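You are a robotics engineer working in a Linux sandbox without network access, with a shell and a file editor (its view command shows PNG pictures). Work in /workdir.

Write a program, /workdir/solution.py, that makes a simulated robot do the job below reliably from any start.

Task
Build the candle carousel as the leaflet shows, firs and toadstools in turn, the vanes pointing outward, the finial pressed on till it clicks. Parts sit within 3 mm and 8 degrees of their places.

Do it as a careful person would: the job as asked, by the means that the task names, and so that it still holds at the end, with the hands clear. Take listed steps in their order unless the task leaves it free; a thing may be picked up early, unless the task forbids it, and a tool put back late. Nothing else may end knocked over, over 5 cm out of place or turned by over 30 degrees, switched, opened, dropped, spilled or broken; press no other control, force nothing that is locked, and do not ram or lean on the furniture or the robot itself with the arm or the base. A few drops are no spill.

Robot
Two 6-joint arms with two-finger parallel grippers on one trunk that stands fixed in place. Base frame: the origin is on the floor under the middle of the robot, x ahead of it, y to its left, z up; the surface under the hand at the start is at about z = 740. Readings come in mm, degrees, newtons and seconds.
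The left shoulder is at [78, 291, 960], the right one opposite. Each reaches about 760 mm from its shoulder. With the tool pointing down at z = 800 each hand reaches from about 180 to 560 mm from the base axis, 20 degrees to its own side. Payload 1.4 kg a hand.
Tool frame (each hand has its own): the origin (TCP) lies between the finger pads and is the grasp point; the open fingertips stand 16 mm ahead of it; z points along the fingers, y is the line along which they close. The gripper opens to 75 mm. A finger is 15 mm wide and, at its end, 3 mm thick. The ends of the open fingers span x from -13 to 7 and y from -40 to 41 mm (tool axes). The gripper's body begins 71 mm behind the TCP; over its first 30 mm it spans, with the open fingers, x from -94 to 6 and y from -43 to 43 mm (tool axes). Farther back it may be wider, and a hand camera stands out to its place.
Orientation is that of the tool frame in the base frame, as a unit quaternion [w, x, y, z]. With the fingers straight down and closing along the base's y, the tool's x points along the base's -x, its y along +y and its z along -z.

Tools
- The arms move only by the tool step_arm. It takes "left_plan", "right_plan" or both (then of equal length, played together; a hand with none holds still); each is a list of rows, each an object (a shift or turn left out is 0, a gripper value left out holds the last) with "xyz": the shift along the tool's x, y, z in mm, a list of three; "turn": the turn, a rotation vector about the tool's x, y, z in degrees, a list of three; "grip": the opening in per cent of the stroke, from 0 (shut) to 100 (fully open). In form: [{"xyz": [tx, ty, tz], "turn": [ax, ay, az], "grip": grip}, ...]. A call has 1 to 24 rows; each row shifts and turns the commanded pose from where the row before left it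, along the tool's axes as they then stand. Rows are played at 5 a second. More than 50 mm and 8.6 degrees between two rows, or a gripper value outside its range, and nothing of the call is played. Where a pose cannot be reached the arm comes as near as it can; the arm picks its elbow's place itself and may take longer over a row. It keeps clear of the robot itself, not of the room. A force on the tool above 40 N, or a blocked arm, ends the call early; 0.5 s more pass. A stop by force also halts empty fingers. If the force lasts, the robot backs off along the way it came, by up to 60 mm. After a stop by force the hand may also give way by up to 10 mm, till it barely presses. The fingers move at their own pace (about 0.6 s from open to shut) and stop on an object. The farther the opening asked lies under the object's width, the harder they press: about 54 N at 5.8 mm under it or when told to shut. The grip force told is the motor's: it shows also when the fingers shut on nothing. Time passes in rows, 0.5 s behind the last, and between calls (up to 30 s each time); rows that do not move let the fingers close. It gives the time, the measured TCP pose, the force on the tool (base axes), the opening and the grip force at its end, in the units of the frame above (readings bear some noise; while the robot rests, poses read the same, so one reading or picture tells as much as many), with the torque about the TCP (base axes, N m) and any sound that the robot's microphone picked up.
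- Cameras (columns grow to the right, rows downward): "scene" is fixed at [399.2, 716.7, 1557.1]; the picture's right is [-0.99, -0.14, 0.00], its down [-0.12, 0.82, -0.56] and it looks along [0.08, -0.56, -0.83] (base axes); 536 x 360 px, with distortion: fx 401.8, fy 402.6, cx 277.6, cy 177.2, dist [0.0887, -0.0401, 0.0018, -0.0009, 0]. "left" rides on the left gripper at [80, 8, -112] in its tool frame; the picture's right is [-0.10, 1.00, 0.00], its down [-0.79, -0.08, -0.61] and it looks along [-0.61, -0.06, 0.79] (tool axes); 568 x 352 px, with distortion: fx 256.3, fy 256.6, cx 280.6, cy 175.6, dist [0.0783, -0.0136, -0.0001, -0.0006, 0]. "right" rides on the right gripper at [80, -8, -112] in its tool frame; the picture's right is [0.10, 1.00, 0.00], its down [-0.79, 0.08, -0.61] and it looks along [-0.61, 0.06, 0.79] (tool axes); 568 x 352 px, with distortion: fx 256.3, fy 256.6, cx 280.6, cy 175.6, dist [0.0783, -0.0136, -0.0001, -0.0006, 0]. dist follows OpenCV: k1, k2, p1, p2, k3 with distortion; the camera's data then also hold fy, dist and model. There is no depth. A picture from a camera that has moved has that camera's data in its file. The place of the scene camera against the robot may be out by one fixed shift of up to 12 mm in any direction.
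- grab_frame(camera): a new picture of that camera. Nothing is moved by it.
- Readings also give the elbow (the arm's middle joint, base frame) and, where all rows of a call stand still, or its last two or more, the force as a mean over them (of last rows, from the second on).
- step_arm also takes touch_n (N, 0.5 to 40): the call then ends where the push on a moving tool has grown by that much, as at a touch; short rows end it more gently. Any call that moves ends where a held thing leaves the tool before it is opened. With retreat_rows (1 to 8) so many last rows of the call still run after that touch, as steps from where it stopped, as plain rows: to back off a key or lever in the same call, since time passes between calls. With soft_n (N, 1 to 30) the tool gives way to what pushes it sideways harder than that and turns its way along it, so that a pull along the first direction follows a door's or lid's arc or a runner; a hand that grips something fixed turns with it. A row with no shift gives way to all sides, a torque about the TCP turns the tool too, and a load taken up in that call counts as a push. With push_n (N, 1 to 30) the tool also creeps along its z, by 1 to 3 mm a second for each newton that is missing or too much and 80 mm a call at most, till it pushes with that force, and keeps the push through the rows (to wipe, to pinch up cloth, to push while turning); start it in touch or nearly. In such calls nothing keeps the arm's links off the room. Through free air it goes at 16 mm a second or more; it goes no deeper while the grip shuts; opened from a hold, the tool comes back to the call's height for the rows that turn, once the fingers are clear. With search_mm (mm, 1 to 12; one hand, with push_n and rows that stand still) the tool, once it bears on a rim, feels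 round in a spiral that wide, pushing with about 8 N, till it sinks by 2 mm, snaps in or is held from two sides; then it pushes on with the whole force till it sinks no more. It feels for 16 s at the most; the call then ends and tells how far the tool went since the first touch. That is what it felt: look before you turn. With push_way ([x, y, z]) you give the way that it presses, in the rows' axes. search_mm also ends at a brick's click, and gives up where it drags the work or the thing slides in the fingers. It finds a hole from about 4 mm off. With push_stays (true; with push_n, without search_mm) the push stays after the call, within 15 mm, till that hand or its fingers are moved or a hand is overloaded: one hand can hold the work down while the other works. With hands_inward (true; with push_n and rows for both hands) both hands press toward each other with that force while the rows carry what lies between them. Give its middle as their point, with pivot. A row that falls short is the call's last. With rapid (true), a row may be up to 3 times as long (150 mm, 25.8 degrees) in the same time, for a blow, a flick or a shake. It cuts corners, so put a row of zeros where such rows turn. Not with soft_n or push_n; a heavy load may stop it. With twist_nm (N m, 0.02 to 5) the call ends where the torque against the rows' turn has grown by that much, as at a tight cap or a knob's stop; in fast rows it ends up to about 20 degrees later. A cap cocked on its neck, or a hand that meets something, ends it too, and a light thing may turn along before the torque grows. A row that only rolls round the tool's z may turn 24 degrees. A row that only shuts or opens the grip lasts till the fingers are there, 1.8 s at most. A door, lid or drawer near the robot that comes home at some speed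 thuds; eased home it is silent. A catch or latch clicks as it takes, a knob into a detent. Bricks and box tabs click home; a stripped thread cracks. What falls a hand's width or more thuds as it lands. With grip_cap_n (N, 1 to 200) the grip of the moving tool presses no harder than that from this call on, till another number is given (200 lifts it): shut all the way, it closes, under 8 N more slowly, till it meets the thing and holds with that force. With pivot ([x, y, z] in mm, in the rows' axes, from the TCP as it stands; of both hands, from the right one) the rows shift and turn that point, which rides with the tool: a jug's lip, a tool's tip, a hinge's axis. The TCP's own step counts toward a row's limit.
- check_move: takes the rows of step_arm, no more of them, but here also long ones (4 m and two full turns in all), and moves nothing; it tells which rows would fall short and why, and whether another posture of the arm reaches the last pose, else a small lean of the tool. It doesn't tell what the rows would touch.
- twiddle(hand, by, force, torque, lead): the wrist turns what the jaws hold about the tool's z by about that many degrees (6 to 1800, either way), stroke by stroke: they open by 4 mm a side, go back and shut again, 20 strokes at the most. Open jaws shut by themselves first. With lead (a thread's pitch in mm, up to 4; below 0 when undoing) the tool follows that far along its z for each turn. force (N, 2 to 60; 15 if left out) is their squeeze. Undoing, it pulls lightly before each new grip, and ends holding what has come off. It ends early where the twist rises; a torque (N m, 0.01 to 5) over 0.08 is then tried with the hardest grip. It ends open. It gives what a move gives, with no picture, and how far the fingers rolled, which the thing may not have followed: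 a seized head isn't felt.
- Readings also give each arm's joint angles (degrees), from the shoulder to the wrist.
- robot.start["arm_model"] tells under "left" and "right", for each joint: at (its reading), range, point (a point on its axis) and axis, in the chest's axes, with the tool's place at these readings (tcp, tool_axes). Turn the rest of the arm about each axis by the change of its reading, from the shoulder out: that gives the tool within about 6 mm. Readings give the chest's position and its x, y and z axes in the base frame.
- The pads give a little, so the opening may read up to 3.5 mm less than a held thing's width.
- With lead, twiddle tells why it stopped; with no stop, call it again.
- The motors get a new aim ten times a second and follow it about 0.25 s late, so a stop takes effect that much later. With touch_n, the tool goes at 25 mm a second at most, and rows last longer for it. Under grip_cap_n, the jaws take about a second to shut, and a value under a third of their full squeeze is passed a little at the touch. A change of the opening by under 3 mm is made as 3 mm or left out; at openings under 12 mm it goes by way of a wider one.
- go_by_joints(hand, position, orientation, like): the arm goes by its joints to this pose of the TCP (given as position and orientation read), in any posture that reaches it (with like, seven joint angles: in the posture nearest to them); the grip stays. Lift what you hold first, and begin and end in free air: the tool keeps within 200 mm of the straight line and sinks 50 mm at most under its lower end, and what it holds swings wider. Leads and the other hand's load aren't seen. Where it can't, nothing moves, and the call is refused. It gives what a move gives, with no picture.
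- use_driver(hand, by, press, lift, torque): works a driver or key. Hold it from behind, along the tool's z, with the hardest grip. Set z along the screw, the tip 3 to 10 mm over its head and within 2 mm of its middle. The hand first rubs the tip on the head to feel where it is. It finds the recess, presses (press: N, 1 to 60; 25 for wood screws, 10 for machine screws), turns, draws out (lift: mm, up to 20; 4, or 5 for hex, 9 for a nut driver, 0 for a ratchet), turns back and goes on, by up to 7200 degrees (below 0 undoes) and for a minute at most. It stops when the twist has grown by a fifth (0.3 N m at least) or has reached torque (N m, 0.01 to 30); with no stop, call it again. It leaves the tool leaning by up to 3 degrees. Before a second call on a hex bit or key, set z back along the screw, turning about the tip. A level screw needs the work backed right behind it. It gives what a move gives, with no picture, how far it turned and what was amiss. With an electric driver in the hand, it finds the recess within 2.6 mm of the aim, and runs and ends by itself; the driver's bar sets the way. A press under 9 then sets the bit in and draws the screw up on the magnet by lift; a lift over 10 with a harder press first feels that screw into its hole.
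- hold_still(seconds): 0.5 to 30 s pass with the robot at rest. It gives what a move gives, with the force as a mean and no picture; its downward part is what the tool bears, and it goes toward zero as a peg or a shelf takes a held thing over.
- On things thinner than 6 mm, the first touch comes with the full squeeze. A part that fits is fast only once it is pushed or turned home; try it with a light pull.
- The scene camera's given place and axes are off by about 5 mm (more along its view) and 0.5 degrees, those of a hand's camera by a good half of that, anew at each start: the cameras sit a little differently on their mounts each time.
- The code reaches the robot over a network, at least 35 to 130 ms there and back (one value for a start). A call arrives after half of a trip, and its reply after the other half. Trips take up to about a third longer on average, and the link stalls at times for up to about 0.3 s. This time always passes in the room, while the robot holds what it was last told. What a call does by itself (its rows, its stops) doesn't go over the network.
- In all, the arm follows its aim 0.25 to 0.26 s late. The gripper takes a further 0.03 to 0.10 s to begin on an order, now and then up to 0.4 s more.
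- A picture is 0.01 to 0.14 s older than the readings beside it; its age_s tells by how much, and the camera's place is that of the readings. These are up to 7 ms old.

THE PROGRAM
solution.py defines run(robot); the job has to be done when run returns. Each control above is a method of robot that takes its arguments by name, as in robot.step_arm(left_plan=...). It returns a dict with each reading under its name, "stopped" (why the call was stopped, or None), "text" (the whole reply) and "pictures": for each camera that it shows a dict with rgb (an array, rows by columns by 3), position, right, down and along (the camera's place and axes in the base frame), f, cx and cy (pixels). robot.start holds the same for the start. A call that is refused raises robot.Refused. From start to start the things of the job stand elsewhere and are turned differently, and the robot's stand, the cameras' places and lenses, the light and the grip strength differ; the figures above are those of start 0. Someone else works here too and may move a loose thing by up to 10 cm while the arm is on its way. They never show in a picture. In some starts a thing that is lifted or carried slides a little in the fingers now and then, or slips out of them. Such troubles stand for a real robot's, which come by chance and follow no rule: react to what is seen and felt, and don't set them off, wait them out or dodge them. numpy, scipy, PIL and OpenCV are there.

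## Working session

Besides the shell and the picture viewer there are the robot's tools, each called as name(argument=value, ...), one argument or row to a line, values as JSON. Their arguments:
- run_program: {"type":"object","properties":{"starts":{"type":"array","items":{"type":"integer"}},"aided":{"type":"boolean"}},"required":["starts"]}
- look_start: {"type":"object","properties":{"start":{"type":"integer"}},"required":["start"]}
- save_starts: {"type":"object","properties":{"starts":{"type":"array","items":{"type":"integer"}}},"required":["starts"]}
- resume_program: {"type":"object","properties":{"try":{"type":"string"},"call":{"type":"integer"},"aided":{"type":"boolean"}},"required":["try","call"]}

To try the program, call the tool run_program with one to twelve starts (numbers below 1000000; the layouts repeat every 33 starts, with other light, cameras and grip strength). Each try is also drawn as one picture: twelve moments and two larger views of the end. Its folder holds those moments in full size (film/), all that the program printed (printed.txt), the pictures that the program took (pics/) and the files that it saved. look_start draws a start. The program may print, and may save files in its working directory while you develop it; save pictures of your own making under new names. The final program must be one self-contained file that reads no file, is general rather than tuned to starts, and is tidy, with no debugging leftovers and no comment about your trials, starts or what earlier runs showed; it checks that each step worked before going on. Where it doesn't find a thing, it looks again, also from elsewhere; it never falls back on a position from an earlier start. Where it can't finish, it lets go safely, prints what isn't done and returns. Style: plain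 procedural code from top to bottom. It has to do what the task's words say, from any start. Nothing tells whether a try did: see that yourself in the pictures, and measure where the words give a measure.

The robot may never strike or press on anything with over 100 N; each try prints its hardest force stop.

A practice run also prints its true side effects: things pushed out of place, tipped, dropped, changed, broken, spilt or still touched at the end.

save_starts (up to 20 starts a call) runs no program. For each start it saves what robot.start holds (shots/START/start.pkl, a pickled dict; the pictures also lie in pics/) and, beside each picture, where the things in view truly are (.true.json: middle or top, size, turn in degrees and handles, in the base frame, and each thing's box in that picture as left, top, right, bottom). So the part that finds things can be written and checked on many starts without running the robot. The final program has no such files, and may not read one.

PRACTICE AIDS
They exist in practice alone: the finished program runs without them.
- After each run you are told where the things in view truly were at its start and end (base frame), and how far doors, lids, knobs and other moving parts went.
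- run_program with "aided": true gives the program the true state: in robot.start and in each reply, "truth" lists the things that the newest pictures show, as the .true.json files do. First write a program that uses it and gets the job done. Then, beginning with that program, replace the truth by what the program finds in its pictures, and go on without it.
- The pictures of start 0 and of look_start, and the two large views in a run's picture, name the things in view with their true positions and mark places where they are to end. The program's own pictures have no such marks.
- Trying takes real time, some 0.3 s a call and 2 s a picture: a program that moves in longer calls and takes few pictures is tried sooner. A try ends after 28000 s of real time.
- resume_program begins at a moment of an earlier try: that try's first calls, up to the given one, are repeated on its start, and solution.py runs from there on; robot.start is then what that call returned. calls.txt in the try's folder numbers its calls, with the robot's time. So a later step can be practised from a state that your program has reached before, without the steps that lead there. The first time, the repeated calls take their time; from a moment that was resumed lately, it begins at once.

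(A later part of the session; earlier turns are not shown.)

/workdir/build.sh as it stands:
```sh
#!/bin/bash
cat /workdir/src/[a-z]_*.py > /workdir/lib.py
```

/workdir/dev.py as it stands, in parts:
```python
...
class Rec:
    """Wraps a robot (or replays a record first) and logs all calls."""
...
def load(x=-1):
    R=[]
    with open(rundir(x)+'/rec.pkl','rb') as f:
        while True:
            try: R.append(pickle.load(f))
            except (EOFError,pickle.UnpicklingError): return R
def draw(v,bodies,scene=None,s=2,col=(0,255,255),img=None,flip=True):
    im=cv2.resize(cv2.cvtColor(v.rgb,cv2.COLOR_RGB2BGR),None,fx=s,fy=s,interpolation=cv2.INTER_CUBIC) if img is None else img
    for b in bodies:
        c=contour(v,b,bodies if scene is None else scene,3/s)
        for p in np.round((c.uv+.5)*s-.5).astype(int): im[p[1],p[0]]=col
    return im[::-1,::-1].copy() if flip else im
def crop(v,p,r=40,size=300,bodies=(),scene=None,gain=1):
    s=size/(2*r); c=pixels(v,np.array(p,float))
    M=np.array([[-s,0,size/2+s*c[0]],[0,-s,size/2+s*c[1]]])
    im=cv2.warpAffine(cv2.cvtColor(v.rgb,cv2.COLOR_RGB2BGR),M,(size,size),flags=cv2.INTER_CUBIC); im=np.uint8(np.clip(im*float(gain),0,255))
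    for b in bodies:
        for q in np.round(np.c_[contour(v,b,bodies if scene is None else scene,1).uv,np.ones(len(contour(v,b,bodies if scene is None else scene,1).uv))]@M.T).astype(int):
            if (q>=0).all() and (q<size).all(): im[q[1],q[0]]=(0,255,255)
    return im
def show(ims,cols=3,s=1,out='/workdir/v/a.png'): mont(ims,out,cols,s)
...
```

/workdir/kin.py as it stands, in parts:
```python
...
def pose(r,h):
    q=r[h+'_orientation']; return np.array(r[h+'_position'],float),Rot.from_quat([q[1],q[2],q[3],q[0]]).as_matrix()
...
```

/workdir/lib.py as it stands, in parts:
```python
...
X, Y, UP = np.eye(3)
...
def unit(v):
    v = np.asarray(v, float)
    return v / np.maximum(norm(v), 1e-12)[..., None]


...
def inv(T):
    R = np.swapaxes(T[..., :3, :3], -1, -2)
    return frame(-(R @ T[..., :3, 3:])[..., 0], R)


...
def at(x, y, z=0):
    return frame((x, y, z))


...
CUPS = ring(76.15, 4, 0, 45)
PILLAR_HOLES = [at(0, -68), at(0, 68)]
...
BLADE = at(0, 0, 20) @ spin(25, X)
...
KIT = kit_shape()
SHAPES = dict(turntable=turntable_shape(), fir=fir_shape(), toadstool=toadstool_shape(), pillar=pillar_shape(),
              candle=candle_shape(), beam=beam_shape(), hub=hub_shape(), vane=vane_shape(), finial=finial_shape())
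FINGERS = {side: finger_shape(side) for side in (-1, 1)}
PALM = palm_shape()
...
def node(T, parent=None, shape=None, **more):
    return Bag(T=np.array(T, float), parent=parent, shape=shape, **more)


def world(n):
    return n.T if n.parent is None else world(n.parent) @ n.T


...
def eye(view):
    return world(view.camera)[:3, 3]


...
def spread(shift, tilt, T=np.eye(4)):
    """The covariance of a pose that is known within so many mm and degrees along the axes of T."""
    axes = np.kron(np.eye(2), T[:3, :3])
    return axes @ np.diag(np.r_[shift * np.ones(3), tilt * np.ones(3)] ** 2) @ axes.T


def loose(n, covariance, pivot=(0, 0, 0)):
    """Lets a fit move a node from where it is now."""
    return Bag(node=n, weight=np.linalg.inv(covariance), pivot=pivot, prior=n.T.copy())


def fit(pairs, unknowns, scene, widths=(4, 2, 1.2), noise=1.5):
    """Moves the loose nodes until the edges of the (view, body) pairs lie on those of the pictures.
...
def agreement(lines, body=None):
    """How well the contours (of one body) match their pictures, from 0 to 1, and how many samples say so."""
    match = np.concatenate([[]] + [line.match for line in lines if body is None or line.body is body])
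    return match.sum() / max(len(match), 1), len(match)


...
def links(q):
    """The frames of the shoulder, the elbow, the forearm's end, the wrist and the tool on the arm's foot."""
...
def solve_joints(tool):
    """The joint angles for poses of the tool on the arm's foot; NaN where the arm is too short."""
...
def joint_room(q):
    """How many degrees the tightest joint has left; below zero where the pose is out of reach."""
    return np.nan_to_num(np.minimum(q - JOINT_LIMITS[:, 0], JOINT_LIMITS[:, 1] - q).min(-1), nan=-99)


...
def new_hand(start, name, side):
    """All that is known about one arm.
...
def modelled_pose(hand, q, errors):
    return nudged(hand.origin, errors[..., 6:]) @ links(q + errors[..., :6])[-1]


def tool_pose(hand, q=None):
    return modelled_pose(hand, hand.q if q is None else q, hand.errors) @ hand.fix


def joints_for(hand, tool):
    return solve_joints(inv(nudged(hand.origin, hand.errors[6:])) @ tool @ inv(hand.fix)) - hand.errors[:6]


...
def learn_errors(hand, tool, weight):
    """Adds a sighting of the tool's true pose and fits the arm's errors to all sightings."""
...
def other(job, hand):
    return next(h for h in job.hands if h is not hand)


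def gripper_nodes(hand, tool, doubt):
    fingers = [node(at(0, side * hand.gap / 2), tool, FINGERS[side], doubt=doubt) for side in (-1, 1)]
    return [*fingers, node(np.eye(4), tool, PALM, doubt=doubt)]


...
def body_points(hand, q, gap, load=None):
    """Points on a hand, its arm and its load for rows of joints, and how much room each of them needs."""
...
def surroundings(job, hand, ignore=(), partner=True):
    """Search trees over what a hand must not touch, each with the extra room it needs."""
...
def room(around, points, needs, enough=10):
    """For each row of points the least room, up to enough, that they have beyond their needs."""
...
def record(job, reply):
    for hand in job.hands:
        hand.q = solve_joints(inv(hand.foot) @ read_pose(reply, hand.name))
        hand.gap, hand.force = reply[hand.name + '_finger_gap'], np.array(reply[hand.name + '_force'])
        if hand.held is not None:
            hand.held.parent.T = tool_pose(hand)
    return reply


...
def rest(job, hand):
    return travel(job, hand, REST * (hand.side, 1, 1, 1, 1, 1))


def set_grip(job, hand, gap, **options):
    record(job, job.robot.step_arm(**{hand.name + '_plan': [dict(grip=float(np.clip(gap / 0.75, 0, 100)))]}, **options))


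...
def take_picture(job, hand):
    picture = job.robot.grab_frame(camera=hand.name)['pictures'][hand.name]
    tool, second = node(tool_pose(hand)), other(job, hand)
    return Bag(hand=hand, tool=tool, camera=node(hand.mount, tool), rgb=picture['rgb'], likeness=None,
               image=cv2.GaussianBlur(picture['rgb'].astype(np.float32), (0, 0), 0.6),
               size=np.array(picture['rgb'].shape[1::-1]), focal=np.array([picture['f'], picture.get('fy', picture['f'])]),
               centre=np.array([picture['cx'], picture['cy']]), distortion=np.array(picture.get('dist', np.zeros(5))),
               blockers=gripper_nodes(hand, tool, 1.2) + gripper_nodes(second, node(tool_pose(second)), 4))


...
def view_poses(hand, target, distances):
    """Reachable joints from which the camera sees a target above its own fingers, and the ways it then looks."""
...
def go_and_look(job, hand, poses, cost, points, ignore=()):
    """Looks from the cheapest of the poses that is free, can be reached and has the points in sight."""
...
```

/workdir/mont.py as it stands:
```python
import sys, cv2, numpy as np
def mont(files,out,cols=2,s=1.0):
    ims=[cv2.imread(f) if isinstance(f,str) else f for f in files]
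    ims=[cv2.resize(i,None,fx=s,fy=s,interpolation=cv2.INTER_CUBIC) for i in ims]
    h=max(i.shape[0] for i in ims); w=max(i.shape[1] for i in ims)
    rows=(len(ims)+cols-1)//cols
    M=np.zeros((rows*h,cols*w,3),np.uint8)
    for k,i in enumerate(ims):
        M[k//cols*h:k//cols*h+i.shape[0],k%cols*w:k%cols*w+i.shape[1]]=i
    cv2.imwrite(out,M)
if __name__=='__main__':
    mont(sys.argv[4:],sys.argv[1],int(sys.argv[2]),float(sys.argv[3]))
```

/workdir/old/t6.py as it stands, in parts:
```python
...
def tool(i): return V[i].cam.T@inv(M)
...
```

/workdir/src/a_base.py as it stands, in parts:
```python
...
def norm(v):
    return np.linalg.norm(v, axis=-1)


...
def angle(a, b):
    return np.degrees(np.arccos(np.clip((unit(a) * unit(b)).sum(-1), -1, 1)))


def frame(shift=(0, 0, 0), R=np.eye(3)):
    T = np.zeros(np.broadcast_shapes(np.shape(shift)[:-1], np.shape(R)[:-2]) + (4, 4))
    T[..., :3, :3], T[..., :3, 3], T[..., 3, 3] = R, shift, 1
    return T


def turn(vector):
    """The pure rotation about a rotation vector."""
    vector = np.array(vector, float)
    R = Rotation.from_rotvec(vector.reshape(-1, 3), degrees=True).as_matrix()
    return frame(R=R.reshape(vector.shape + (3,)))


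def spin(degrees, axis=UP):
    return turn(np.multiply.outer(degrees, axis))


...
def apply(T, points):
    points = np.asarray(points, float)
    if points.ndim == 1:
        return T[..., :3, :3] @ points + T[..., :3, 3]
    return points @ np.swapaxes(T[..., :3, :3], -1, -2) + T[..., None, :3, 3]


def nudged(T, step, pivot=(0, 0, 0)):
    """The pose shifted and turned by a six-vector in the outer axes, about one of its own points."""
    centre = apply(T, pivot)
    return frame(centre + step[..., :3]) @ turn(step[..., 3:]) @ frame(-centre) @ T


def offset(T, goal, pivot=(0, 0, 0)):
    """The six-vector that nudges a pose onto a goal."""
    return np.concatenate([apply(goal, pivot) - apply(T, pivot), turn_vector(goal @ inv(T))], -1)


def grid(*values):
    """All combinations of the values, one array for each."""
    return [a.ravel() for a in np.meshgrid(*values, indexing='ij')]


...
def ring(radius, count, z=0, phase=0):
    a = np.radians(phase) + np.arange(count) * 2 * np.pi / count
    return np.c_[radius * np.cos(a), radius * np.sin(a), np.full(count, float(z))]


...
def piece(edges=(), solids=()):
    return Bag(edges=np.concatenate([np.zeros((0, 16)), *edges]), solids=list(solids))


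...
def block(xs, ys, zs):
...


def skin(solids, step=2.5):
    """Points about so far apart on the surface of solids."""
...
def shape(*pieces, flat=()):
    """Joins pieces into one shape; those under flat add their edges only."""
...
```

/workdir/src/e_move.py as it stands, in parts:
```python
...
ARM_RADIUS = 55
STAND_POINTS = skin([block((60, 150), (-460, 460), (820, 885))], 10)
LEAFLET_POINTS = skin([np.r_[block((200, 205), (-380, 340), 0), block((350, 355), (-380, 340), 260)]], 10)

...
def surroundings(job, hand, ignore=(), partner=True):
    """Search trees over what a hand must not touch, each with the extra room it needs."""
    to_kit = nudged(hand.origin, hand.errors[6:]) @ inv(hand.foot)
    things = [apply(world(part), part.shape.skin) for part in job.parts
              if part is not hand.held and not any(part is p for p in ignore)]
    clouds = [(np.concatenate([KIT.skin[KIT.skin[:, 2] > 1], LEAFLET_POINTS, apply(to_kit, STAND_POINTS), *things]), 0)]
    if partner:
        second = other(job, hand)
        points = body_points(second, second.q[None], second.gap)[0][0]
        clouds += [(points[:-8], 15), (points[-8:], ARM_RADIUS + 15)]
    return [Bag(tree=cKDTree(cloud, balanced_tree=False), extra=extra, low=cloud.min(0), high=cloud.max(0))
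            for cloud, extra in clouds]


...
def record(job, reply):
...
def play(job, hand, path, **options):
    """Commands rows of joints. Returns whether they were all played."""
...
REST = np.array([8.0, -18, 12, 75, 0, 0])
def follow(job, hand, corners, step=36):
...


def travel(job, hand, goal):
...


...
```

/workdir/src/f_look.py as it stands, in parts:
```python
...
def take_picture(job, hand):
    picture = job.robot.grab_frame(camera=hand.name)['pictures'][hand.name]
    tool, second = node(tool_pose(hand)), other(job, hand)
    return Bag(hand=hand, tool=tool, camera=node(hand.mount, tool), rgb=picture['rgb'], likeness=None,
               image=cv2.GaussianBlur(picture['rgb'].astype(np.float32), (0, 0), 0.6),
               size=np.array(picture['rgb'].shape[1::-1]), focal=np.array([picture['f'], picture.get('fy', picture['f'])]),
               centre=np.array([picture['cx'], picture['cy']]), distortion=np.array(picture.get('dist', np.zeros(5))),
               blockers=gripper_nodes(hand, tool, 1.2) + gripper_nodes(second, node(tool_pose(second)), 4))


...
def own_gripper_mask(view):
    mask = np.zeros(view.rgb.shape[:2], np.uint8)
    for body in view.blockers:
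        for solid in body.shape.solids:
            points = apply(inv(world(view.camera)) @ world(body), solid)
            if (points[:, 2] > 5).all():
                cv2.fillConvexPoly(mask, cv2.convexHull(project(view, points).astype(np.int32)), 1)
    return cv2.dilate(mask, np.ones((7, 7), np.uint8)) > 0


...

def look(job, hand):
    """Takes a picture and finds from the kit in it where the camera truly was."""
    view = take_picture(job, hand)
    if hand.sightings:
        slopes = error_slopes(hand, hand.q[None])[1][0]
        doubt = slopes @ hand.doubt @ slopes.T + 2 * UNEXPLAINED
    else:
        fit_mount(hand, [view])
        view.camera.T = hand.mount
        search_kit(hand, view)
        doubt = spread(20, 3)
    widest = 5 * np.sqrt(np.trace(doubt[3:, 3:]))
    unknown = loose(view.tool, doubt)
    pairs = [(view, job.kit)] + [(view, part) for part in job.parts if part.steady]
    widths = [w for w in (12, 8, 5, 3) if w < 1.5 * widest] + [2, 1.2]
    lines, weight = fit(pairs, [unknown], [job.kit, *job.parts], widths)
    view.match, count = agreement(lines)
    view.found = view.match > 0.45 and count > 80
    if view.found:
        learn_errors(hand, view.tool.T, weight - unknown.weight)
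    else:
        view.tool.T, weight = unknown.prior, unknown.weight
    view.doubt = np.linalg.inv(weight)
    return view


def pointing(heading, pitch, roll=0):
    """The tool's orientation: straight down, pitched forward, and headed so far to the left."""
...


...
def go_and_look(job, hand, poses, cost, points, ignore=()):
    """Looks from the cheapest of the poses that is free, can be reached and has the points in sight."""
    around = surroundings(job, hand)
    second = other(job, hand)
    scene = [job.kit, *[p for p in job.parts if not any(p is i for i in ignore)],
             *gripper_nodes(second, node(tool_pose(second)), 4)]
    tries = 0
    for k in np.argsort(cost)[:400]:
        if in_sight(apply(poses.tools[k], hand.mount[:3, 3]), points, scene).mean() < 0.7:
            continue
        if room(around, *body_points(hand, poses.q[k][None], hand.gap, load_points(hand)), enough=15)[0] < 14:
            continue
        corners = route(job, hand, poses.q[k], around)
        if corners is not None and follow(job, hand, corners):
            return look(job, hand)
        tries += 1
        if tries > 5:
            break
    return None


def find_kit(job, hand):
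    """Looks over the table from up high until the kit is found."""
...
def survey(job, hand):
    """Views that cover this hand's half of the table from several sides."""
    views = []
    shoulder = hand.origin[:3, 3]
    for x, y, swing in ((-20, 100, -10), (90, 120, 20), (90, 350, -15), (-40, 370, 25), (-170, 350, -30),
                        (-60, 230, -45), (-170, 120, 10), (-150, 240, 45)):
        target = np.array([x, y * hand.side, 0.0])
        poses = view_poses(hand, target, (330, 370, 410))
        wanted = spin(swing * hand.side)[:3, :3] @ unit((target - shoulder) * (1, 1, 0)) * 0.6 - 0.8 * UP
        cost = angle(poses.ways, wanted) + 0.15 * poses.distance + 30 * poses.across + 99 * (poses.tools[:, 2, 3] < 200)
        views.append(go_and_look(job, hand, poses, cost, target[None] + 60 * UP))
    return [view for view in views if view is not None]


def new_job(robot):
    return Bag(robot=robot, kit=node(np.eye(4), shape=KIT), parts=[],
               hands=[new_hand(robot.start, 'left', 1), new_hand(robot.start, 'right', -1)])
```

```bash
cd /workdir; python3 - <<'EOF'
import re
p='src/e_move.py'; s=open(p).read()
s=s.replace("STAND_POINTS = skin([block((60, 150), (-460, 460), (820, 885))], 10)\n","STAND_POINTS = skin([block((80, 166), (-430, 430), (800, 860))], 8)\n")
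s=s.replace("""    to_kit = nudged(hand.origin, hand.errors[6:]) @ inv(hand.foot)
""","").replace("apply(to_kit, STAND_POINTS)","apply(job.stand.T, STAND_POINTS)")
open(p,'w').write(s)
p='src/b_models.py'; s=open(p).read()
s+="STAND = shape(piece(solids=[block((-90, 163), (-420, 420), (800, 858))]))\n"
open(p,'w').write(s)
p='src/f_look.py'; s=open(p).read()
s=s.replace("""               blockers=gripper_nodes(hand, tool, 1.2) + gripper_nodes(second, node(tool_pose(second)), 4))""",
"""               blockers=[*gripper_nodes(hand, tool, 1.2), *gripper_nodes(second, node(tool_pose(second)), 4), job.stand])""")
s=s.replace("    for body in view.blockers:\n        for solid","    for body in view.blockers[:3]:\n        for solid")
s=s.replace("""        learn_errors(hand, view.tool.T, weight - unknown.weight)
""","""        learn_errors(hand, view.tool.T, weight - unknown.weight)
        place_stand(job)
""")
s=s.replace("""def look(job, hand):""","""def place_stand(job):
    \"\"\"Places the robot's stand by where the hands truly are when they read a pose in front of it.\"\"\"
    known = [hand for hand in job.hands if hand.sightings]
    read = np.array([at(300, 250 * hand.side, 880) @ pointing(0, 10) for hand in known])
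    true = np.array([tool_pose(hand, solve_joints(inv(hand.foot) @ pose)) for hand, pose in zip(known, read)])
    ahead = np.cross(true[0, :3, 3] - true[1, :3, 3], UP) if len(known) == 2 else known[0].origin[:3, 0]
    heading = spin(np.degrees(np.arctan2(ahead[1], ahead[0])))
    job.stand.T = frame(true[:, :3, 3].mean(0)) @ heading @ frame(-read[:, :3, 3].mean(0))


def look(job, hand):""")
s=s.replace("""    scene = [job.kit, *[p for""","""    scene = [job.kit, job.stand, *[p for""")
s=s.replace("target[None] + 60 * UP","target + ring(30, 6, 35)")
s=s.replace("parts=[],\n","parts=[], stand=node(at(-480, -70, -749), shape=STAND, doubt=6),\n")
open(p,'w').write(s)
EOF
./build.sh; cat > solution.py <<'EOF'
import sys; sys.path.insert(0,'/workdir')
from dev import *
def run(robot):
    R=Rec(robot); job=new_job(R); t=time.time(); o=''
    for h in job.hands: follow(job,h,[REST*(h.side,1,1,1,1,1)])
    h=job.hands[0]
    find_kit(job,h); survey(job,h)
    T=at(-30,40,90)@pointing(-25,30); q0=joints_for(h,T); travel(job,h,q0); look(job,h)
    rng=np.random.default_rng(1); LAG=np.array([.3,.8,.5,.4,.45,.35]); out=[]
    k=np.arange(24)
    pat={'plain':np.zeros(2),'alt3':3*(-1.)**k*(1-k/23),'alt2':(-1.)**k*np.r_[np.linspace(2.2,.8,22),0,0],'slow':np.sin((k+.5)*np.pi/2)*1.414*np.r_[np.linspace(1.8,.6,22),0,0],
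         'short':(-1.)**k[:12]*np.r_[np.linspace(3,.8,11),0]}
    for name,p in pat.items():
        E=[]
        for i in range(8):
            q=joints_for(h,frame(rng.uniform(-6,6,3))@T)
            play(job,h,q+p[:,None]*LAG*[1,1,-1,1,-1,1])
            E.append(np.r_[h.q-q,offset(links(q)[-1],links(h.q)[-1])[:3]])
            if name in('plain','alt3'):
                fx=h.fix.copy(); v=take_picture(job,h); u=loose(v.tool,spread(2,.4)); fit([(v,job.kit)],[u],[job.kit],(3,2,1.2)); out.append((name,h.q,offset(u.prior,v.tool.T)))
        print(name,np.mean(E,0),np.std(E,0))
    for o in out: print(o[0],o[2])
    r=R.go_by_joints(hand='left',position=list(h.foot[:3,3]+links(h.q)[-1][:3,3]+[0,0,5]),orientation=list(np.roll(Rotation.from_matrix(links(h.q)[-1][:3,:3]).as_quat(),1)))
    q=h.q; record(job,r); print(h.q-q, r['time_s']-R.log[-2][2].get('time_s',0), r['text'][:100])
EOF
```

```text
(no output)
```

run_program(
  starts=[27],
)

```text
start 27: the program ran to its end; ended at 198 s after 79 calls; force stops 0; side effects: none; picture: runs/012_start27/film.png
truly, at the start (base frame, mm): spindle turntable middle [474.0, 266.0, 824.0], turned -90.0 degrees; fir figure middle [523.0, 453.0, 776.0], turned 171.0 degrees; toadstool figure middle [328.0, 385.0, 769.0], turned -105.0 degrees; fir figure middle [413.0, 379.0, 776.0], turned 93.0 degrees; toadstool figure middle [234.0, -15.0, 769.0], turned -105.0 degrees; turned pillar middle [474.0, 419.0, 810.0], turned -90.0 degrees; turned pillar middle [474.0, 363.0, 810.0], turned -90.0 degrees; top beam middle [289.0, 331.0, 753.0], turned -90.0 degrees; small candle middle [274.0, 141.0, 780.0], turned -90.0 degrees; small candle middle [274.0, 91.0, 780.0], turned -90.0 degrees; small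 candle middle [274.0, 41.0, 780.0], turned -90.0 degrees; small candle middle [274.0, -9.0, 780.0], turned -90.0 degrees; fan hub middle [257.0, -123.0, 773.0], turned -60.0 degrees; fan vane middle [374.0, -134.0, 764.0], turned -90.0 degrees; fan vane middle [440.0, -134.0, 764.0], turned -90.0 degrees; fan vane middle [599.0, -99.0, 750.0], turned -65.0 degrees
truly, at the end (base frame, mm): spindle turntable middle [474.0, 266.0, 824.0], turned -90.0 degrees; fir figure middle [523.0, 453.0, 776.0], turned 171.0 degrees; toadstool figure middle [328.0, 385.0, 769.0], turned -105.0 degrees; fir figure middle [413.0, 379.0, 776.0], turned 93.0 degrees; toadstool figure middle [234.0, -15.0, 769.0], turned -105.0 degrees; turned pillar middle [474.0, 419.0, 810.0], turned -90.0 degrees; turned pillar middle [474.0, 363.0, 810.0], turned -90.0 degrees; top beam middle [289.0, 331.0, 753.0], turned -90.0 degrees; small candle middle [274.0, 141.0, 780.0], turned -90.0 degrees; small candle middle [274.0, 91.0, 780.0], turned -90.0 degrees; small candle middle [274.0, 41.0, 780.0], turned -90.0 degrees; small candle middle [274.0, -9.0, 780.0], turned -90.0 degrees; fan hub middle [257.0, -123.0, 773.0], turned -60.0 degrees; fan vane middle [374.0, -134.0, 764.0], turned -90.0 degrees; fan vane middle [440.0, -134.0, 764.0], turned -90.0 degrees; fan vane middle [599.0, -99.0, 750.0], turned -65.0 degrees
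plain [ 0.06  0.18  0.   -0.02  0.17  0.02  0.27  0.95 -1.12] [0.17 0.53 0.26 0.36 0.16 0.24 0.92 1.03 2.62]
alt3 [ 0.01  0.22  0.14 -0.18 -0.06 -0.08 -0.58  0.14 -1.93] [0.04 0.07 0.08 0.21 0.09 0.09 0.38 0.56 0.51]
alt2 [-0.07  0.23  0.39 -0.52 -0.03 -0.11 -1.09 -0.09 -2.79] [0.08 0.06 0.1  0.12 0.15 0.08 0.58 0.26 0.45]
slow [-0.19  0.14  0.5  -0.44 -0.06 -0.08 -2.27 -0.41 -2.87] [0.08 0.07 0.12 0.13 0.11 0.06 0.5  0.47 0.6 ]
short [-0.28  0.06  0.57 -0.55  0.01 -0.17 -2.4  -0.9  -2.54] [0.08 0.07 0.16 0.14 0.1  0.12 0.77 0.67 0.52]
plain [0.18 0.17 0.21 0.05 0.06 0.01]
plain [ 1.16  2.05 -0.14  0.03  0.08  0.23]
plain [ 1.12  1.87 -0.31  0.03  0.03  0.22]
plain [ 1.    1.98 -0.65  0.09  0.12  0.23]
plain [ 0.48  1.04 -0.28  0.05  0.13  0.12]
plain [1.   1.88 0.05 0.03 0.18 0.29]
plain [ 0.98  1.96 -0.31  0.04  0.15  0.19]
plain [ 0.38  0.41 -0.44 -0.05  0.12  0.03]
alt3 [ 0.95  1.19 -0.28  0.03  0.09  0.09]
alt3 [ 0.38  1.1  -0.02  0.01  0.13  0.11]
alt3 [ 0.63  1.41 -0.11  0.05  0.18  0.11]
alt3 [ 0.35  0.99 -0.12  0.03  0.14  0.13]
alt3 [ 0.41  0.74 -0.11  0.1   0.04  0.06]
alt3 [ 0.81  1.2  -0.3  -0.03  0.09  0.05]
alt3 [ 0.65  1.28 -0.15  0.03  0.12  0.2 ]
alt3 [ 0.39  0.68 -0.13  0.06  0.12  0.07]
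[-0.05 -0.07  0.05  0.79  0.04 -0.14] 0.799999999999983 time_s: 198.1
left_position: [403.4, 97.3, 845.9]
left_orientation: [0.287, 0.224, 0.93, -0.039]
lef
```

```bash
cd /workdir; cat > src/h_plan.py <<'EOF'


# ---------------------------------------------------------------- ways to hold the parts

OPENING, BACK_OFF = 14.0, 45.0
ROUND = spin(np.arange(0, 360, 10))
SYMMETRY = dict({kind: ROUND for kind in SHAPES}, beam=spin([0, 180]), vane=spin([0]))


def gap_to(body, points):
    """About how far the nearest of the points is outside a shape."""
    points = points[norm(points - body.middle) < body.radius + 10]
    return (body.planes[..., :3] @ points.T + body.planes[..., 3:]).max(1).min(initial=10)


def suits(kind, grasp, width):
    """Whether the open gripper gets to a grasp, and closes on it, without meeting another bit of the part."""
    points = apply(inv(grasp), SHAPES[kind].skin[::2])
    folded = np.c_[points[:, 0], abs(points[:, 1]) - width / 2, points[:, 2]]
    return (gap_to(FINGERS[1], folded) > -1.1 and gap_to(PALM, points) > 6
            and all(gap_to(FINGERS[1], folded + (0, -OPENING / 2, back)) > 2 for back in (10, 20, 35)))


def grasps_of(kind, seats):
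    """The grasps that close along the y axis of the seats, from all round that axis and at several depths."""
    found = []
    for seat, width, cost, depths in seats:
        for pitch, depth in zip(*grid(range(-180, 180, 10), depths)):
            grasp = seat @ pointing(0, pitch) @ at(0, 0, -depth)
            if suits(kind, grasp, width):
                found.append(Bag(T=grasp, width=width, cost=cost + 0.5 * abs(depth - depths[0])))
    return found


def both_ways(seat, *rest):
    return [(seat, *rest), (seat @ spin(180), *rest)]


GRASP_SEATS = dict(
    turntable=[(at(0, 0, 68), 13.8, 0, (2,)), (at(0, 0, 125), 5.7, 6, (2,))],
    fir=[(at(0, 0, 19), 24.4, 0, (3, 8)), (at(0, 0, 30.5), 20.4, 8, (7,)), (at(0, 0, 10.5), 11.6, 4, (8, 11))],
    toadstool=[(at(0, 0, 29), 24.8, 0, (2, 8)), (at(0, 0, 16), 14, 0, (6, 10))],
    pillar=[(at(0, 0, 62), 15.1, 0, (2, 8)), (at(0, 0, 102), 15.9, 5, (3, 8))],
    candle=[(at(0, 0, 45), 13.8, 0, (2, 8)), (at(0, 0, 12), 13.8, 8, (2, 8))],
    beam=[s for x in (-45, -25, 25, 45) for s in both_ways(at(x, 0, 4.5), 18, abs(x) / 12, (6, 12))]
    + [s for x in (-40, 40) for s in both_ways(at(x, 0, 4.5) @ spin(90, X), 9, 6, (5,))],
    hub=[(at(0, 0, 33), 12, 0, (7, 10)), (at(-26, 0, 18) @ spin(90, X), 12, 8, (5,)),
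         (at(-26, 0, 18) @ spin(-90, X), 12, 8, (5,))],
    vane=both_ways(at(0, 0, 20.5), 11.6, 0, (7, 10))
    + [s for x in (35, 60) for s in both_ways(BLADE @ at(x, 0) @ spin(90, X), 2, 10, (6, 11))]
    + both_ways(BLADE @ at(62, 0), 36, 14, (8, 11)),
    finial=[(at(0, 0, 11), 22, 0, (5, 9))])
GRASPS = {kind: grasps_of(kind, seats) for kind, seats in GRASP_SEATS.items()}


# ---------------------------------------------------------------- choosing how to take and to set a part

def strain(q):
    """A cost for joints that are near their limits or an arm that is almost stretched."""
    return 0.4 * np.maximum(0, 14 - joint_room(q)) + 0.02 * abs(q[..., 4]) + 0.02 * abs(q[..., 5])


def best_pose(hand, tools, gap, around, lift, extra=0):
    """The best of the tool poses that the open hand can enter along its fingers and leave upward.

    Returns its cost and index; the cost is infinite if none will do.
    """
    stations = np.stack([tools, tools @ at(0, 0, -15), at(0, 0, lift) @ tools, tools @ at(0, 0, -BACK_OFF)], 1)
    q = joints_for(hand, stations)
    costs = np.where(joint_room(q).min(1) > 0, strain(q).max(1) + extra, np.inf)
    best = np.inf, None
    for k in np.argsort(costs):
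        if not costs[k] < best[0] - 0.5:
            break
        spare = room(around, *body_points(hand, q[k, :1], gap))[0]
        if spare > 0:
            spare = min(spare, room(around, *body_points(hand, q[k, 1:], gap)).min())
        cost = costs[k] + 12 / (1 + spare) - 12 / 11 if spare > 0 else np.inf
        best = min(best, (cost, k), key=lambda b: b[0])
    return best


def best_pick(hand, part, grasp, around):
    """The cost and the tool's pose on the part for the best way to take it by a grasp."""
    choices = SYMMETRY[part.kind] @ grasp.T
    cost, k = best_pose(hand, world(part) @ choices, grasp.width + OPENING, around, 30)
    return cost, None if k is None else choices[k]


def best_place(hand, kind, grasp, goals, around):
    """The cost, the goal and the part's pose there for the best way to set a part that is held by a grasp."""
    choices = [(goal, T) for goal in goals for T in world(goal) @ SYMMETRY[kind]]
    tools = np.array([T for _, T in choices]) @ grasp.T
    cost, k = best_pose(hand, tools, grasp.width + 9, around, goals[0].lift)
    return (cost, None, None) if k is None else (cost, *choices[k])


def plan_direct(job, part, goals):
    """The best hand and grasp that take a part and set it at one of the goals without a change of hands."""
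    best = Bag(cost=np.inf)
    for hand in job.hands:
        around = surroundings(job, hand, [part], partner=False)
        for grasp in sorted(GRASPS[part.kind], key=lambda g: g.cost):
            if grasp.cost < best.cost:
                cost, on_part = best_pick(hand, part, grasp, around)
                if grasp.cost + cost < best.cost:
                    cost += grasp.cost + best_place(hand, part.kind, grasp, goals, around)[0]
                    if cost < best.cost:
                        best = Bag(cost=cost, hand=hand, grasp=Bag(T=on_part, width=grasp.width))
    return best if best.cost < np.inf else None
EOF
./build.sh; cat >> dev.py <<'EOF'
KINDS={'spindle turntable':'turntable','fir figure':'fir','toadstool figure':'toadstool','turned pillar':'pillar','top beam':'beam','small candle':'candle','fan hub':'hub','fan vane':'vane','glitter finial':'finial'}
def kit_true(truth):
    c=sorted([t['centre'] for t in truth if t['name']=='small candle'],key=lambda c:c[1]); c=np.array(c); d=c[-1]-c[0]
    return frame((*c.mean(0)[:2],749))@spin(np.degrees(np.arctan2(-d[0],d[1])))@at(163.3,0)
def truth_parts(truth,K=None):
    K=kit_true(truth) if K is None else K; P=[]
    for t in truth:
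        k=KINDS[t['name']]; sh=SHAPES[k]
        P.append(node(inv(K)@frame(t['centre'])@spin(t['yaw'])@frame(-sh.middle),shape=sh,kind=k,steady=False,tilt=t['tilt'],views=[]))
    return P
def layout_truth(s):
    T={}
    for c in ['scene','left','right']:
        for t in json.load(open(f'/workdir/shots/{s%33}/pics/000_{c}.true.json'))['things']: T[(t['name'],tuple(t['centre']))]=t
    return list(T.values())
def fake_job(s):
    st=pickle.load(open(f'/workdir/shots/{s}/start.pkl','rb')); job=new_job(Bag(start=st)); tr=layout_truth(s); K=kit_true(tr)
    job.parts=truth_parts(tr); job.stand.T=inv(K)
    for h in job.hands: h.origin=inv(K)@h.foot; h.q=h.aim=REST*(h.side,1,1,1,1,1)
    return job
def describe(g): 
    z=g.T[:3,2]; return f'at{apply(g.T,(0,0,0))} w{g.width} tilt{angle(z,-UP):.0f}'
EOF
cat > t.py <<'EOF'
import time; t=time.time()
from dev import *
print(time.time()-t,{k:len(v) for k,v in GRASPS.items()})
for s in(27,5):
    job=fake_job(s)
    def step(kind,goals):
        t=time.time(); part=[p for p in job.parts if p.kind==kind and not getattr(p,'built',0)][0]
        pl=plan_direct(job,part,goals)
        if pl:
            c,g,T=best_place(pl.hand,kind,pl.grasp,goals,surroundings(job,pl.hand,[part],False)); print(kind,pl.hand.name,round(pl.cost,1),describe(pl.grasp),T[:3,3],round(time.time()-t,1))
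        else: g=goals[0]; T=world(g); print(kind,'none',round(time.time()-t,1))
        part.T=T; part.built=True; goals[:]=[x for x in goals if x is not g]
    G=lambda Ts,lift=25:[node(T,lift=lift) for T in Ts]
    step('turntable',G([at(0,0,12)]))
    for k,a in(('fir',0),('toadstool',90)):
        g=G([spin(a+b+30)@at(33,0,38.3) for b in(0,180)]); step(k,g); step(k,g)
    g=G([T@at(0,0,4.7) for T in PILLAR_HOLES]); step('pillar',g); step('pillar',g)
    g=G([frame(c+[0,0,18]) for c in CUPS]); [step('candle',g) for i in range(4)]
    step('beam',G([at(0,0,112.4)@spin(90)],60))
    step('hub',G([at(0,0,150)]))
EOF
python3 t.py
```

```text
1.7910938262939453 {'turntable': 37, 'fir': 129, 'toadstool': 112, 'pillar': 127, 'candle': 144, 'beam': 564, 'hub': 77, 'vane': 460, 'finial': 72}
turntable left 0.3 at[-0.   -1.53 69.29] w13.8 tilt50 [ 0.  0. 12.] 0.5
fir left 7.6 at[-0.  0. 27.] w24.4 tilt0 [-28.58 -16.5   38.3 ] 2.7
fir left 8.9 at[-0. -0. 27.] w24.4 tilt0 [28.58 16.5  38.3 ] 4.2
toadstool left 3.4 at[ 1.21 -0.44 30.53] w24.8 tilt40 [-16.5   28.58  38.3 ] 2.8
toadstool right 5.6 at[-0.23  0.64 30.88] w24.8 tilt20 [ 16.5  -28.58  38.3 ] 3.6
pillar left 0.9 at[ 0.27 -1.51 63.29] w15.1 tilt50 [ 0.  68.   4.7] 0.7
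pillar left 0.2 at[ 0.06 -0.34 63.97] w15.1 tilt10 [  0.  -68.    4.7] 0.7
candle right 0.3 at[ 0.94 -0.34 46.73] w13.8 tilt30 [-53.85  53.85  18.  ] 1.0
candle right 0.2 at[ 0.59 -0.34 46.88] w13.8 tilt20 [ 53.85 -53.85  18.  ] 1.1
candle left 0.2 at[-0.27 -0.22 46.97] w13.8 tilt10 [53.85 53.85 18.  ] 1.2
candle left 0.5 at[-0.94 -0.34 46.73] w13.8 tilt30 [-53.85 -53.85  18.  ] 1.0
beam none 0.9
hub left 0.2 at[-2.36  0.42 39.58] w12 tilt20 [  0.   0. 150.] 0.5
turntable left 0.4 at[-0.   -1.53 69.29] w13.8 tilt50 [ 0.  0. 12.] 0.2
fir left 8.7 at[ 5.04  1.83 35.  ] w20.4 tilt50 [-28.58 -16.5   38.3 ] 1.8
fir left 10.6 at[-3.9   4.64 34.  ] w20.4 tilt60 [28.58 16.5  38.3 ] 2.4
toadstool left 1.4 at[-1.44 -0.52 30.29] w24.8 tilt50 [-16.5   28.58  38.3 ] 0.8
toadstool right 3.4 at[ 0.77  1.33 30.29] w24.8 tilt50 [ 16.5  -28.58  38.3 ] 1.3
pillar left 0.7 at[ 0.3  -1.71 63.  ] w15.1 tilt60 [ 0.  68.   4.7] 0.3
pillar left 1.6 at[-0.   -1.53 63.29] w15.1 tilt50 [  0.  -68.    4.7] 0.4
candle left 0.1 at[-0.5  -0.87 46.73] w13.8 tilt30 [-53.85  53.85  18.  ] 0.7
candle left 0.3 at[-0.64 -0.77 46.73] w13.8 tilt30 [-53.85 -53.85  18.  ] 0.7
candle right 11.5 at[ 3.46 -6.   49.  ] w13.8 tilt60 [ 53.85 -53.85  18.  ] 4.1
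candle left 11.9 at[-4.45 -5.31 49.  ] w13.8 tilt60 [53.85 53.85 18.  ] 3.5
beam none 0.7
hub left 0.2 at[ 5.28  0.93 37.5 ] w12 tilt50 [  0.   0. 150.] 0.2
```

```bash
cd /workdir; cat >> dev.py <<'EOF'
def motions(x):
    """(hand, aims of the rows, reading before, reading after) of each step_arm call"""
    R=load(x); job=new_job(Bag(start=R[0])); aim={h.name:links(h.q)[-1] for h in job.hands}; out=[]
    for name,kw,r in R[1:]:
        if name!='step_arm' or isinstance(r,tuple): continue
        for h in job.hands:
            if h.name+'_plan' in kw:
                P=[aim[h.name]]
                for row in kw[h.name+'_plan']: P.append(P[-1]@frame(row.get('xyz',(0,0,0)))@turn(row.get('turn',(0,0,0))))
                aim[h.name]=P[-1]; q=h.q; record(job,r); out.append((h.name,solve_joints(np.array(P)),q,h.q))
    return out
EOF
cat > t.py <<'EOF'
from dev import *
for run in('runs/011_start2','runs/011_start5','runs/012_start27'):
    M=motions(run)[:22]
    for h in('left','right'):
        D=np.array([np.r_[A[-1]-q0,A[-1]-q1] for n,A,q0,q1 in M if n==h])
        if len(D)<5: continue
        print(run[-8:],h,' | '.join(' '.join(f'{D[D[:,j]*s>2,6+j].mean():+.2f}±{D[D[:,j]*s>2,6+j].std():.2f}' for s in(1,-1)) for j in range(6)))
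EOF
python3 t.py 2>/dev/null
```

```text
1_start2 left +0.04±0.04 -0.25±0.32 | +0.32±0.17 -0.19±0.11 | +0.29±0.11 -0.54±0.34 | +0.28±0.18 -0.22±0.45 | +0.45±0.05 -0.23±0.12 | +0.24±0.23 -0.29±0.15
1_start2 right +0.27±0.14 -0.09±0.16 | +0.43±0.26 -0.35±0.19 | +0.44±0.22 -0.37±0.35 | +0.17±0.31 -0.45±0.20 | +0.18±0.08 -0.27±0.11 | +0.17±0.20 -0.32±0.14
1_start5 left +0.29±0.07 -0.14±0.11 | +0.71±0.69 -0.45±0.32 | +0.19±0.22 -1.20±0.97 | +0.83±0.48 -0.15±0.04 | +0.34±0.13 -0.50±0.25 | +0.36±0.08 -0.38±0.10
1_start5 right +0.25±0.09 -0.20±0.12 | +0.50±0.16 -0.60±0.30 | +0.39±0.17 -0.39±0.15 | +0.31±0.12 -0.44±0.16 | +0.33±0.06 -0.61±0.14 | +0.29±0.10 -0.28±0.12
_start27 left +0.34±0.15 -0.15±0.05 | +0.46±0.09 -0.48±0.21 | +0.31±0.13 -0.60±0.13 | +0.35±0.09 -0.27±0.16 | +0.33±0.05 -0.48±0.11 | +0.44±0.16 -0.19±0.06
```

```bash
cd /workdir; python3 - <<'EOF'
p='src/e_move.py'; s=open(p).read()
s=s.replace("""        if hand.held is not None:
            hand.held.parent.T = tool_pose(hand)
""","""        hand.tool = node(tool_pose(hand))
        if hand.held is not None:
            hand.held.parent = hand.tool
""")
s+='''

LAG = np.array([0.25, 0.5, 0.45, 0.35, 0.4, 0.3])
SHAKE = np.array([0.3, 0.7, -0.5, 0.5, -0.45, 0.35])


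def line_to(hand, goal, rows, pivot=(0, 0, 0)):
    """Rows of joints that take the tool straight to a pose."""
    start = tool_pose(hand)
    return joints_for(hand, nudged(start, np.linspace(0, 1, rows + 1)[1:, None] * offset(start, goal, pivot), pivot))


def glide(job, hand, goal, step=8, **options):
    """Moves straight to a pose, with each joint aimed ahead by what its friction makes it lag."""
    way = offset(tool_pose(hand), goal)
    path = line_to(hand, goal, int(max(norm(way[:3]), 4 * norm(way[3:])) / step) + 2)
    if joint_room(path).min() < -4:
        return False
    return play(job, hand, path + LAG * np.clip((path[-1] - hand.q) / 0.15, -1, 1), **options)


def shaken(path, first, last):
    """A path with a fading tremble on it, which frees the joints from their friction."""
    return path + (np.linspace(first, last, len(path)) * (-1) ** np.arange(len(path)))[:, None] * SHAKE
'''
open(p,'w').write(s)
p='src/f_look.py'; s=open(p).read()
s=s.replace("tool, second = node(tool_pose(hand)), other(job, hand)","tool, second = hand.tool, other(job, hand)").replace("gripper_nodes(second, node(tool_pose(second)), 4)","gripper_nodes(second, second.tool, 3)")
s=s.replace("""    return Bag(robot=robot, kit=node(np.eye(4), shape=KIT), parts=[], stand=node(at(-480, -70, -749), shape=STAND, doubt=6),
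               hands=[new_hand(robot.start, 'left', 1), new_hand(robot.start, 'right', -1)])
""","""    job = Bag(robot=robot, kit=node(np.eye(4), shape=KIT), parts=[], stand=node(at(-480, -70, -749), shape=STAND, doubt=6),
              hands=[new_hand(robot.start, 'left', 1), new_hand(robot.start, 'right', -1)])
    record(job, robot.start)
    return job
""")
open(p,'w').write(s)
EOF
./build.sh; cat > exp.py <<'EOF'
from dev import *
import lib
LOG=open('log.txt','w') if '/runs/' in os.getcwd() else sys.stdout
def P(*a):
    print(*a,file=LOG); LOG.flush()
def begin(robot,s,replay=None,upto=None):
    R=Rec(robot,replay,upto); job=new_job(R); job.views=[]
    for h in job.hands: follow(job,h,[REST*(h.side,1,1,1,1,1)])
    for h in job.hands:
        job.views+=[find_kit(job,h)]+survey(job,h); rest(job,h)
    job.parts=truth_parts(layout_truth(s))
    for p in job.parts:
        fit([(v,p) for v in job.views],[loose(p,spread((2,2,.5),(2,2,20 if p.kind in('turntable','hub') else 2)))],[job.kit,*job.parts],(3,2,1.2)); p.views=list(job.views); p.built=False
    return R,job
N=[0]
def save(ims,cols=None):
    N[0]+=1; show(ims,cols or len(ims),1,f'dbg{N[0]:02d}.png' if LOG is not sys.stdout else '/workdir/v/a.png')
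def scene(job): return [job.kit,*job.parts]
def pick(job,hand,part,grasp,lift=40):
    set_grip(job,hand,grasp.width+OPENING)
    ok=travel(job,hand,joints_for(hand,world(part)@grasp.T@at(0,0,-BACK_OFF))); assert ok
    v=look(job,hand); T=part.T.copy()
    l,_=fit([(x,part) for x in part.views+[v]],[loose(part,spread(1,1))],scene(job),(2,1.2))
    goal=world(part)@grasp.T; glide(job,hand,goal); e=offset(tool_pose(hand),goal)
    if norm(e[:3])>1.5: glide(job,hand,goal)
    P('pick',part.kind,describe(grasp),'moved',offset(T,part.T)[:3],'err',e[:3],offset(tool_pose(hand),goal)[:3])
    set_grip(job,hand,0)
    G=inv(tool_pose(hand))@world(part); G[1,3]-=apply(G,apply(grasp.T,(0,0,0)))[1]
    part.T,part.parent,hand.held=G,hand.tool,part; g=hand.gap
    glide(job,hand,at(0,0,lift)@tool_pose(hand),4); P('  gap',g,hand.gap,'force',hand.force)
def helper(job,hand,target,pts):
    b=other(job,hand); poses=view_poses(b,target,(190,230,280,340)); own=unit(target-apply(tool_pose(hand),hand.mount[:3,3]))
    cost=60*abs(poses.ways@own)+.2*poses.distance+20*poses.across+.5*abs(angle(poses.ways,-UP)-60)
    return go_and_look(job,b,poses,cost,pts,[hand.held])
def stereo(job,hand,fixtures=(),prior=(1.5,3),pic=None):
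    part=hand.held; V=[look(job,hand),look(job,other(job,hand))]; T=part.T.copy()
    U=[loose(v.tool,v.doubt) for v in V]+[loose(part,spread(*prior),apply(inv(part.T),(0,0,0)))]+[loose(f,spread(1,(2,2,8))) for f in fixtures]
    l,W=fit([(v,b) for v in V for b in(part,*fixtures)],U,scene(job),(4,2,1.2))
    hand.fix=inv(modelled_pose(hand,hand.q,hand.errors))@hand.tool.T
    if pic is not None: save([crop(v,pic,50,400,[job.kit,part,*fixtures],scene(job)) for v in V]+[crop(v,pic,50,400) for v in V])
    return V,[round(agreement([x for x in l if x.view is v],part)[0],2) for v in V],offset(T,part.T,apply(inv(T),(0,0,0)))
def resync(job,hand,lift=0):
    T=hand.foot@links(joints_for(hand,at(0,0,lift)@tool_pose(hand)))[-1]
    record(job,job.robot.go_by_joints(hand=hand.name,position=T[:3,3].tolist(),orientation=np.roll(Rotation.from_matrix(T[:3,:3]).as_quat(),1).tolist())); hand.aim=solve_joints(inv(hand.foot)@T)
def odd(r): return [l for l in r['text'].split('\n') if not l.startswith(('time_s','left_','right_','chest','left joints','right joints'))]
EOF
cat > solution.py <<'EOF'
import sys; sys.path.insert(0,'/workdir')
from exp import *
def run(robot):
    R,job=begin(robot,27)
    part=[p for p in job.parts if p.kind=='turntable'][0]; P(part.T[:3,3])
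    goals=[node(at(0,0,12),lift=30)]
    pl=plan_direct(job,part,goals); h=pl.hand; pick(job,h,part,pl.grasp)
    v=look(job,h); save([draw(v,[part],scene(job))])
    c,g,T=best_place(h,'turntable',Bag(T=inv(part.T),width=14),goals,surroundings(job,h))
    T[2,3]=29.6; travel(job,h,joints_for(h,at(0,0,25)@T@inv(part.T)))
    helper(job,h,np.array([0,0,50.]),ring(8,6,32))
    P(stereo(job,h,pic=(0,0,50))[1:], offset(world(part),at(0,0,25)@T))
    bias=np.zeros(6)
    for off in(0,1.2,2.2):
        H=at(0,off,5)@T
        glide(job,h,H@inv(part.T))
        for i in range(2):
            q=joints_for(h,H@inv(part.T)); play(job,h,shaken(np.tile(q+bias,(20,1)),3,.5)); bias+=.8*(q-h.q)
            P(' hover',stereo(job,h,prior=(.5,.5))[1:], offset(H,world(part)))
        path=line_to(h,at(0,0,-25)@H@inv(part.T),24); play(job,h,shaken(path+bias,2.2,2.2)); P(odd(R.log[-1][2]),h.force,'at',world(part)[:3,3])
        play(job,h,shaken(np.tile(path[-1]+bias,(12,1)),2.5,.5)); P(odd(R.log[-1][2]),h.force,'at',world(part)[:3,3])
        P(' down',stereo(job,h,prior=(.5,.5),pic=(0,0,40))[1:], offset(T,world(part)))
        glide(job,h,at(0,0,8)@T@inv(part.T),4); P(' up',odd(R.log[-1][2]),h.force,world(part)[:3,3])
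    P(len(R.log))
EOF
```

```text
(no output)
```

run_program(
  starts=[27],
)

```text
start 27: the program ran to its end; ended at 148 s after 88 calls; force stops 0; side effects: carousel table is still touched; picture: runs/013_start27/film.png
truly, at the start (base frame, mm): spindle turntable middle [474.0, 266.0, 824.0], turned -90.0 degrees; fir figure middle [523.0, 453.0, 776.0], turned 171.0 degrees; toadstool figure middle [328.0, 385.0, 769.0], turned -105.0 degrees; fir figure middle [413.0, 379.0, 776.0], turned 93.0 degrees; toadstool figure middle [234.0, -15.0, 769.0], turned -105.0 degrees; turned pillar middle [474.0, 419.0, 810.0], turned -90.0 degrees; turned pillar middle [474.0, 363.0, 810.0], turned -90.0 degrees; top beam middle [289.0, 331.0, 753.0], turned -90.0 degrees; small candle middle [274.0, 141.0, 780.0], turned -90.0 degrees; small candle middle [274.0, 91.0, 780.0], turned -90.0 degrees; small candle middle [274.0, 41.0, 780.0], turned -90.0 degrees; small candle middle [274.0, -9.0, 780.0], turned -90.0 degrees; fan hub middle [257.0, -123.0, 773.0], turned -60.0 degrees; fan vane middle [374.0, -134.0, 764.0], turned -90.0 degrees; fan vane middle [440.0, -134.0, 764.0], turned -90.0 degrees; fan vane middle [599.0, -99.0, 750.0], turned -65.0 degrees
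truly, at the end (base frame, mm): spindle turntable middle [433.0, 68.0, 854.0], turned -114.0 degrees; fir figure middle [523.0, 453.0, 776.0], turned 171.0 degrees; toadstool figure middle [328.0, 385.0, 769.0], turned -105.0 degrees; fir figure middle [413.0, 379.0, 776.0], turned 93.0 degrees; toadstool figure middle [234.0, -15.0, 769.0], turned -105.0 degrees; turned pillar middle [474.0, 419.0, 810.0], turned -90.0 degrees; turned pillar middle [474.0, 363.0, 810.0], turned -90.0 degrees; top beam middle [289.0, 331.0, 753.0], turned -90.0 degrees; small candle middle [274.0, 141.0, 780.0], turned -90.0 degrees; small candle middle [274.0, 91.0, 780.0], turned -90.0 degrees; small candle middle [274.0, 41.0, 780.0], turned -90.0 degrees; small candle middle [274.0, -9.0, 780.0], turned -90.0 degrees; fan hub middle [257.0, -123.0, 773.0], turned -60.0 degrees; fan vane middle [374.0, -134.0, 764.0], turned -90.0 degrees; fan vane middle [440.0, -134.0, 764.0], turned -90.0 degrees; fan vane middle [599.0, -99.0, 750.0], turned -65.0 degrees
```

```bash
cd /workdir; cat > ll.sh <<'EOF'
#!/bin/bash
# prints the log of the last run and makes a montage of its debug pictures
d=$(ls -d /workdir/runs/*_start* | sort | tail -1); echo $d; sed 's/np.float64//g; s/array//g' $d/log.txt | tail -n ${1:-200}
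python3 - <<EOG
import glob,sys; sys.path.insert(0,'/workdir')
from mont import mont
f=sorted(glob.glob('$d/dbg*.png'))${2:-}
if f: mont(f,'/workdir/v/a.png',1,1)
EOG
EOF
chmod +x ll.sh; ./ll.sh 200 '[1:]'
```

```text
/workdir/runs/013_start27
[ 37.07 200.41  -0.49]
pick turntable at[-0.   -1.53 69.29] w13.8 tilt50 moved [-0.05 -0.02  0.2 ] err [1.08 0.68 0.22] [1.08 0.68 0.22]
  gap 12.7 12.7 force [ 0.2 -0.4 -2.5]
([(0.74), (0.68)], ([-0.84, -0.17,  0.55,  0.29, -0.12,  0.04])) [ 4.38 -3.85  3.07 -0.15 -0.43  0.33]
 hover ([(0.74), (0.71)], ([ 0.  , -0.01, -0.01, -0.03,  0.05,  0.06])) [-4.02  1.97 -3.68  0.58  0.59  0.03]
 hover ([(0.74), (0.75)], ([ 0.02,  0.  , -0.04,  0.01,  0.02,  0.01])) [-3.27  1.53 -2.74  0.37  0.64 -0.13]
[] [ 3.4 -0.2 -2. ] at [ 0.12 -0.67 13.95]
[] [ 0.1 -0.2 -0.8] at [0.38 0.42 9.46]
 down ([(0.75), (0.74)], ([ 0.03, -0.  ,  0.01, -0.  , -0.01,  0.04])) [  0.35   0.09 -20.27   0.05  -0.06   0.  ]
 up [] [-0.5 -0.6 -1.7] [-2.79  2.11 33.32]
 hover ([(0.74), (0.75)], ([-0.04,  0.01, -0.03,  0.01,  0.15,  0.02])) [-0.07  0.54 -0.34 -0.03  0.06 -0.12]
 hover ([(0.75), (0.72)], ([-0.  , -0.  ,  0.03,  0.01,  0.  ,  0.01])) [ 0.79  0.23  0.63 -0.   -0.08  0.24]
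[] [ 3.1 -0.3 -2.8] at [ 0.38 -0.7  14.34]
[] [ 1.5 -1.3  0. ] at [ 0.25 -0.54  9.87]
 down ([(0.76), (0.73)], ([ 0.04, -0.01,  0.01,  0.01, -0.02,  0.02])) [  0.38  -0.14 -19.44  -0.24  -0.2   -0.23]
 up [] [ 1.   0.1 -2.2] [-3.77  2.95 31.57]
 hover ([(0.75), (0.68)], ([-0.03,  0.01,  0.  ,  0.02,  0.03,  0.03])) [ 0.8  -0.89  0.33 -0.17  0.02  0.1 ]
 hover ([(0.73), (0.74)], ([ 0.  ,  0.  ,  0.01,  0.03,  0.  , -0.01])) [-0.48 -0.2  -1.2  -0.01  0.05 -0.37]
[] [ 3.9 -2.2 -2.3] at [ 9.26 -4.16 21.34]
[] [ 2.2 -0.2 -0.3] at [ 9.18 -3.5  17.49]
 down ([(0.73), (0.74)], ([ 0.05,  0.  , -0.05,  0.01, -0.02,  0.02])) [ 10.49  -3.09 -11.64  -1.14  -1.85   0.17]
 up [] [ 0.3  0.3 -2.5] [-3.74  2.27 30.47]
88
```

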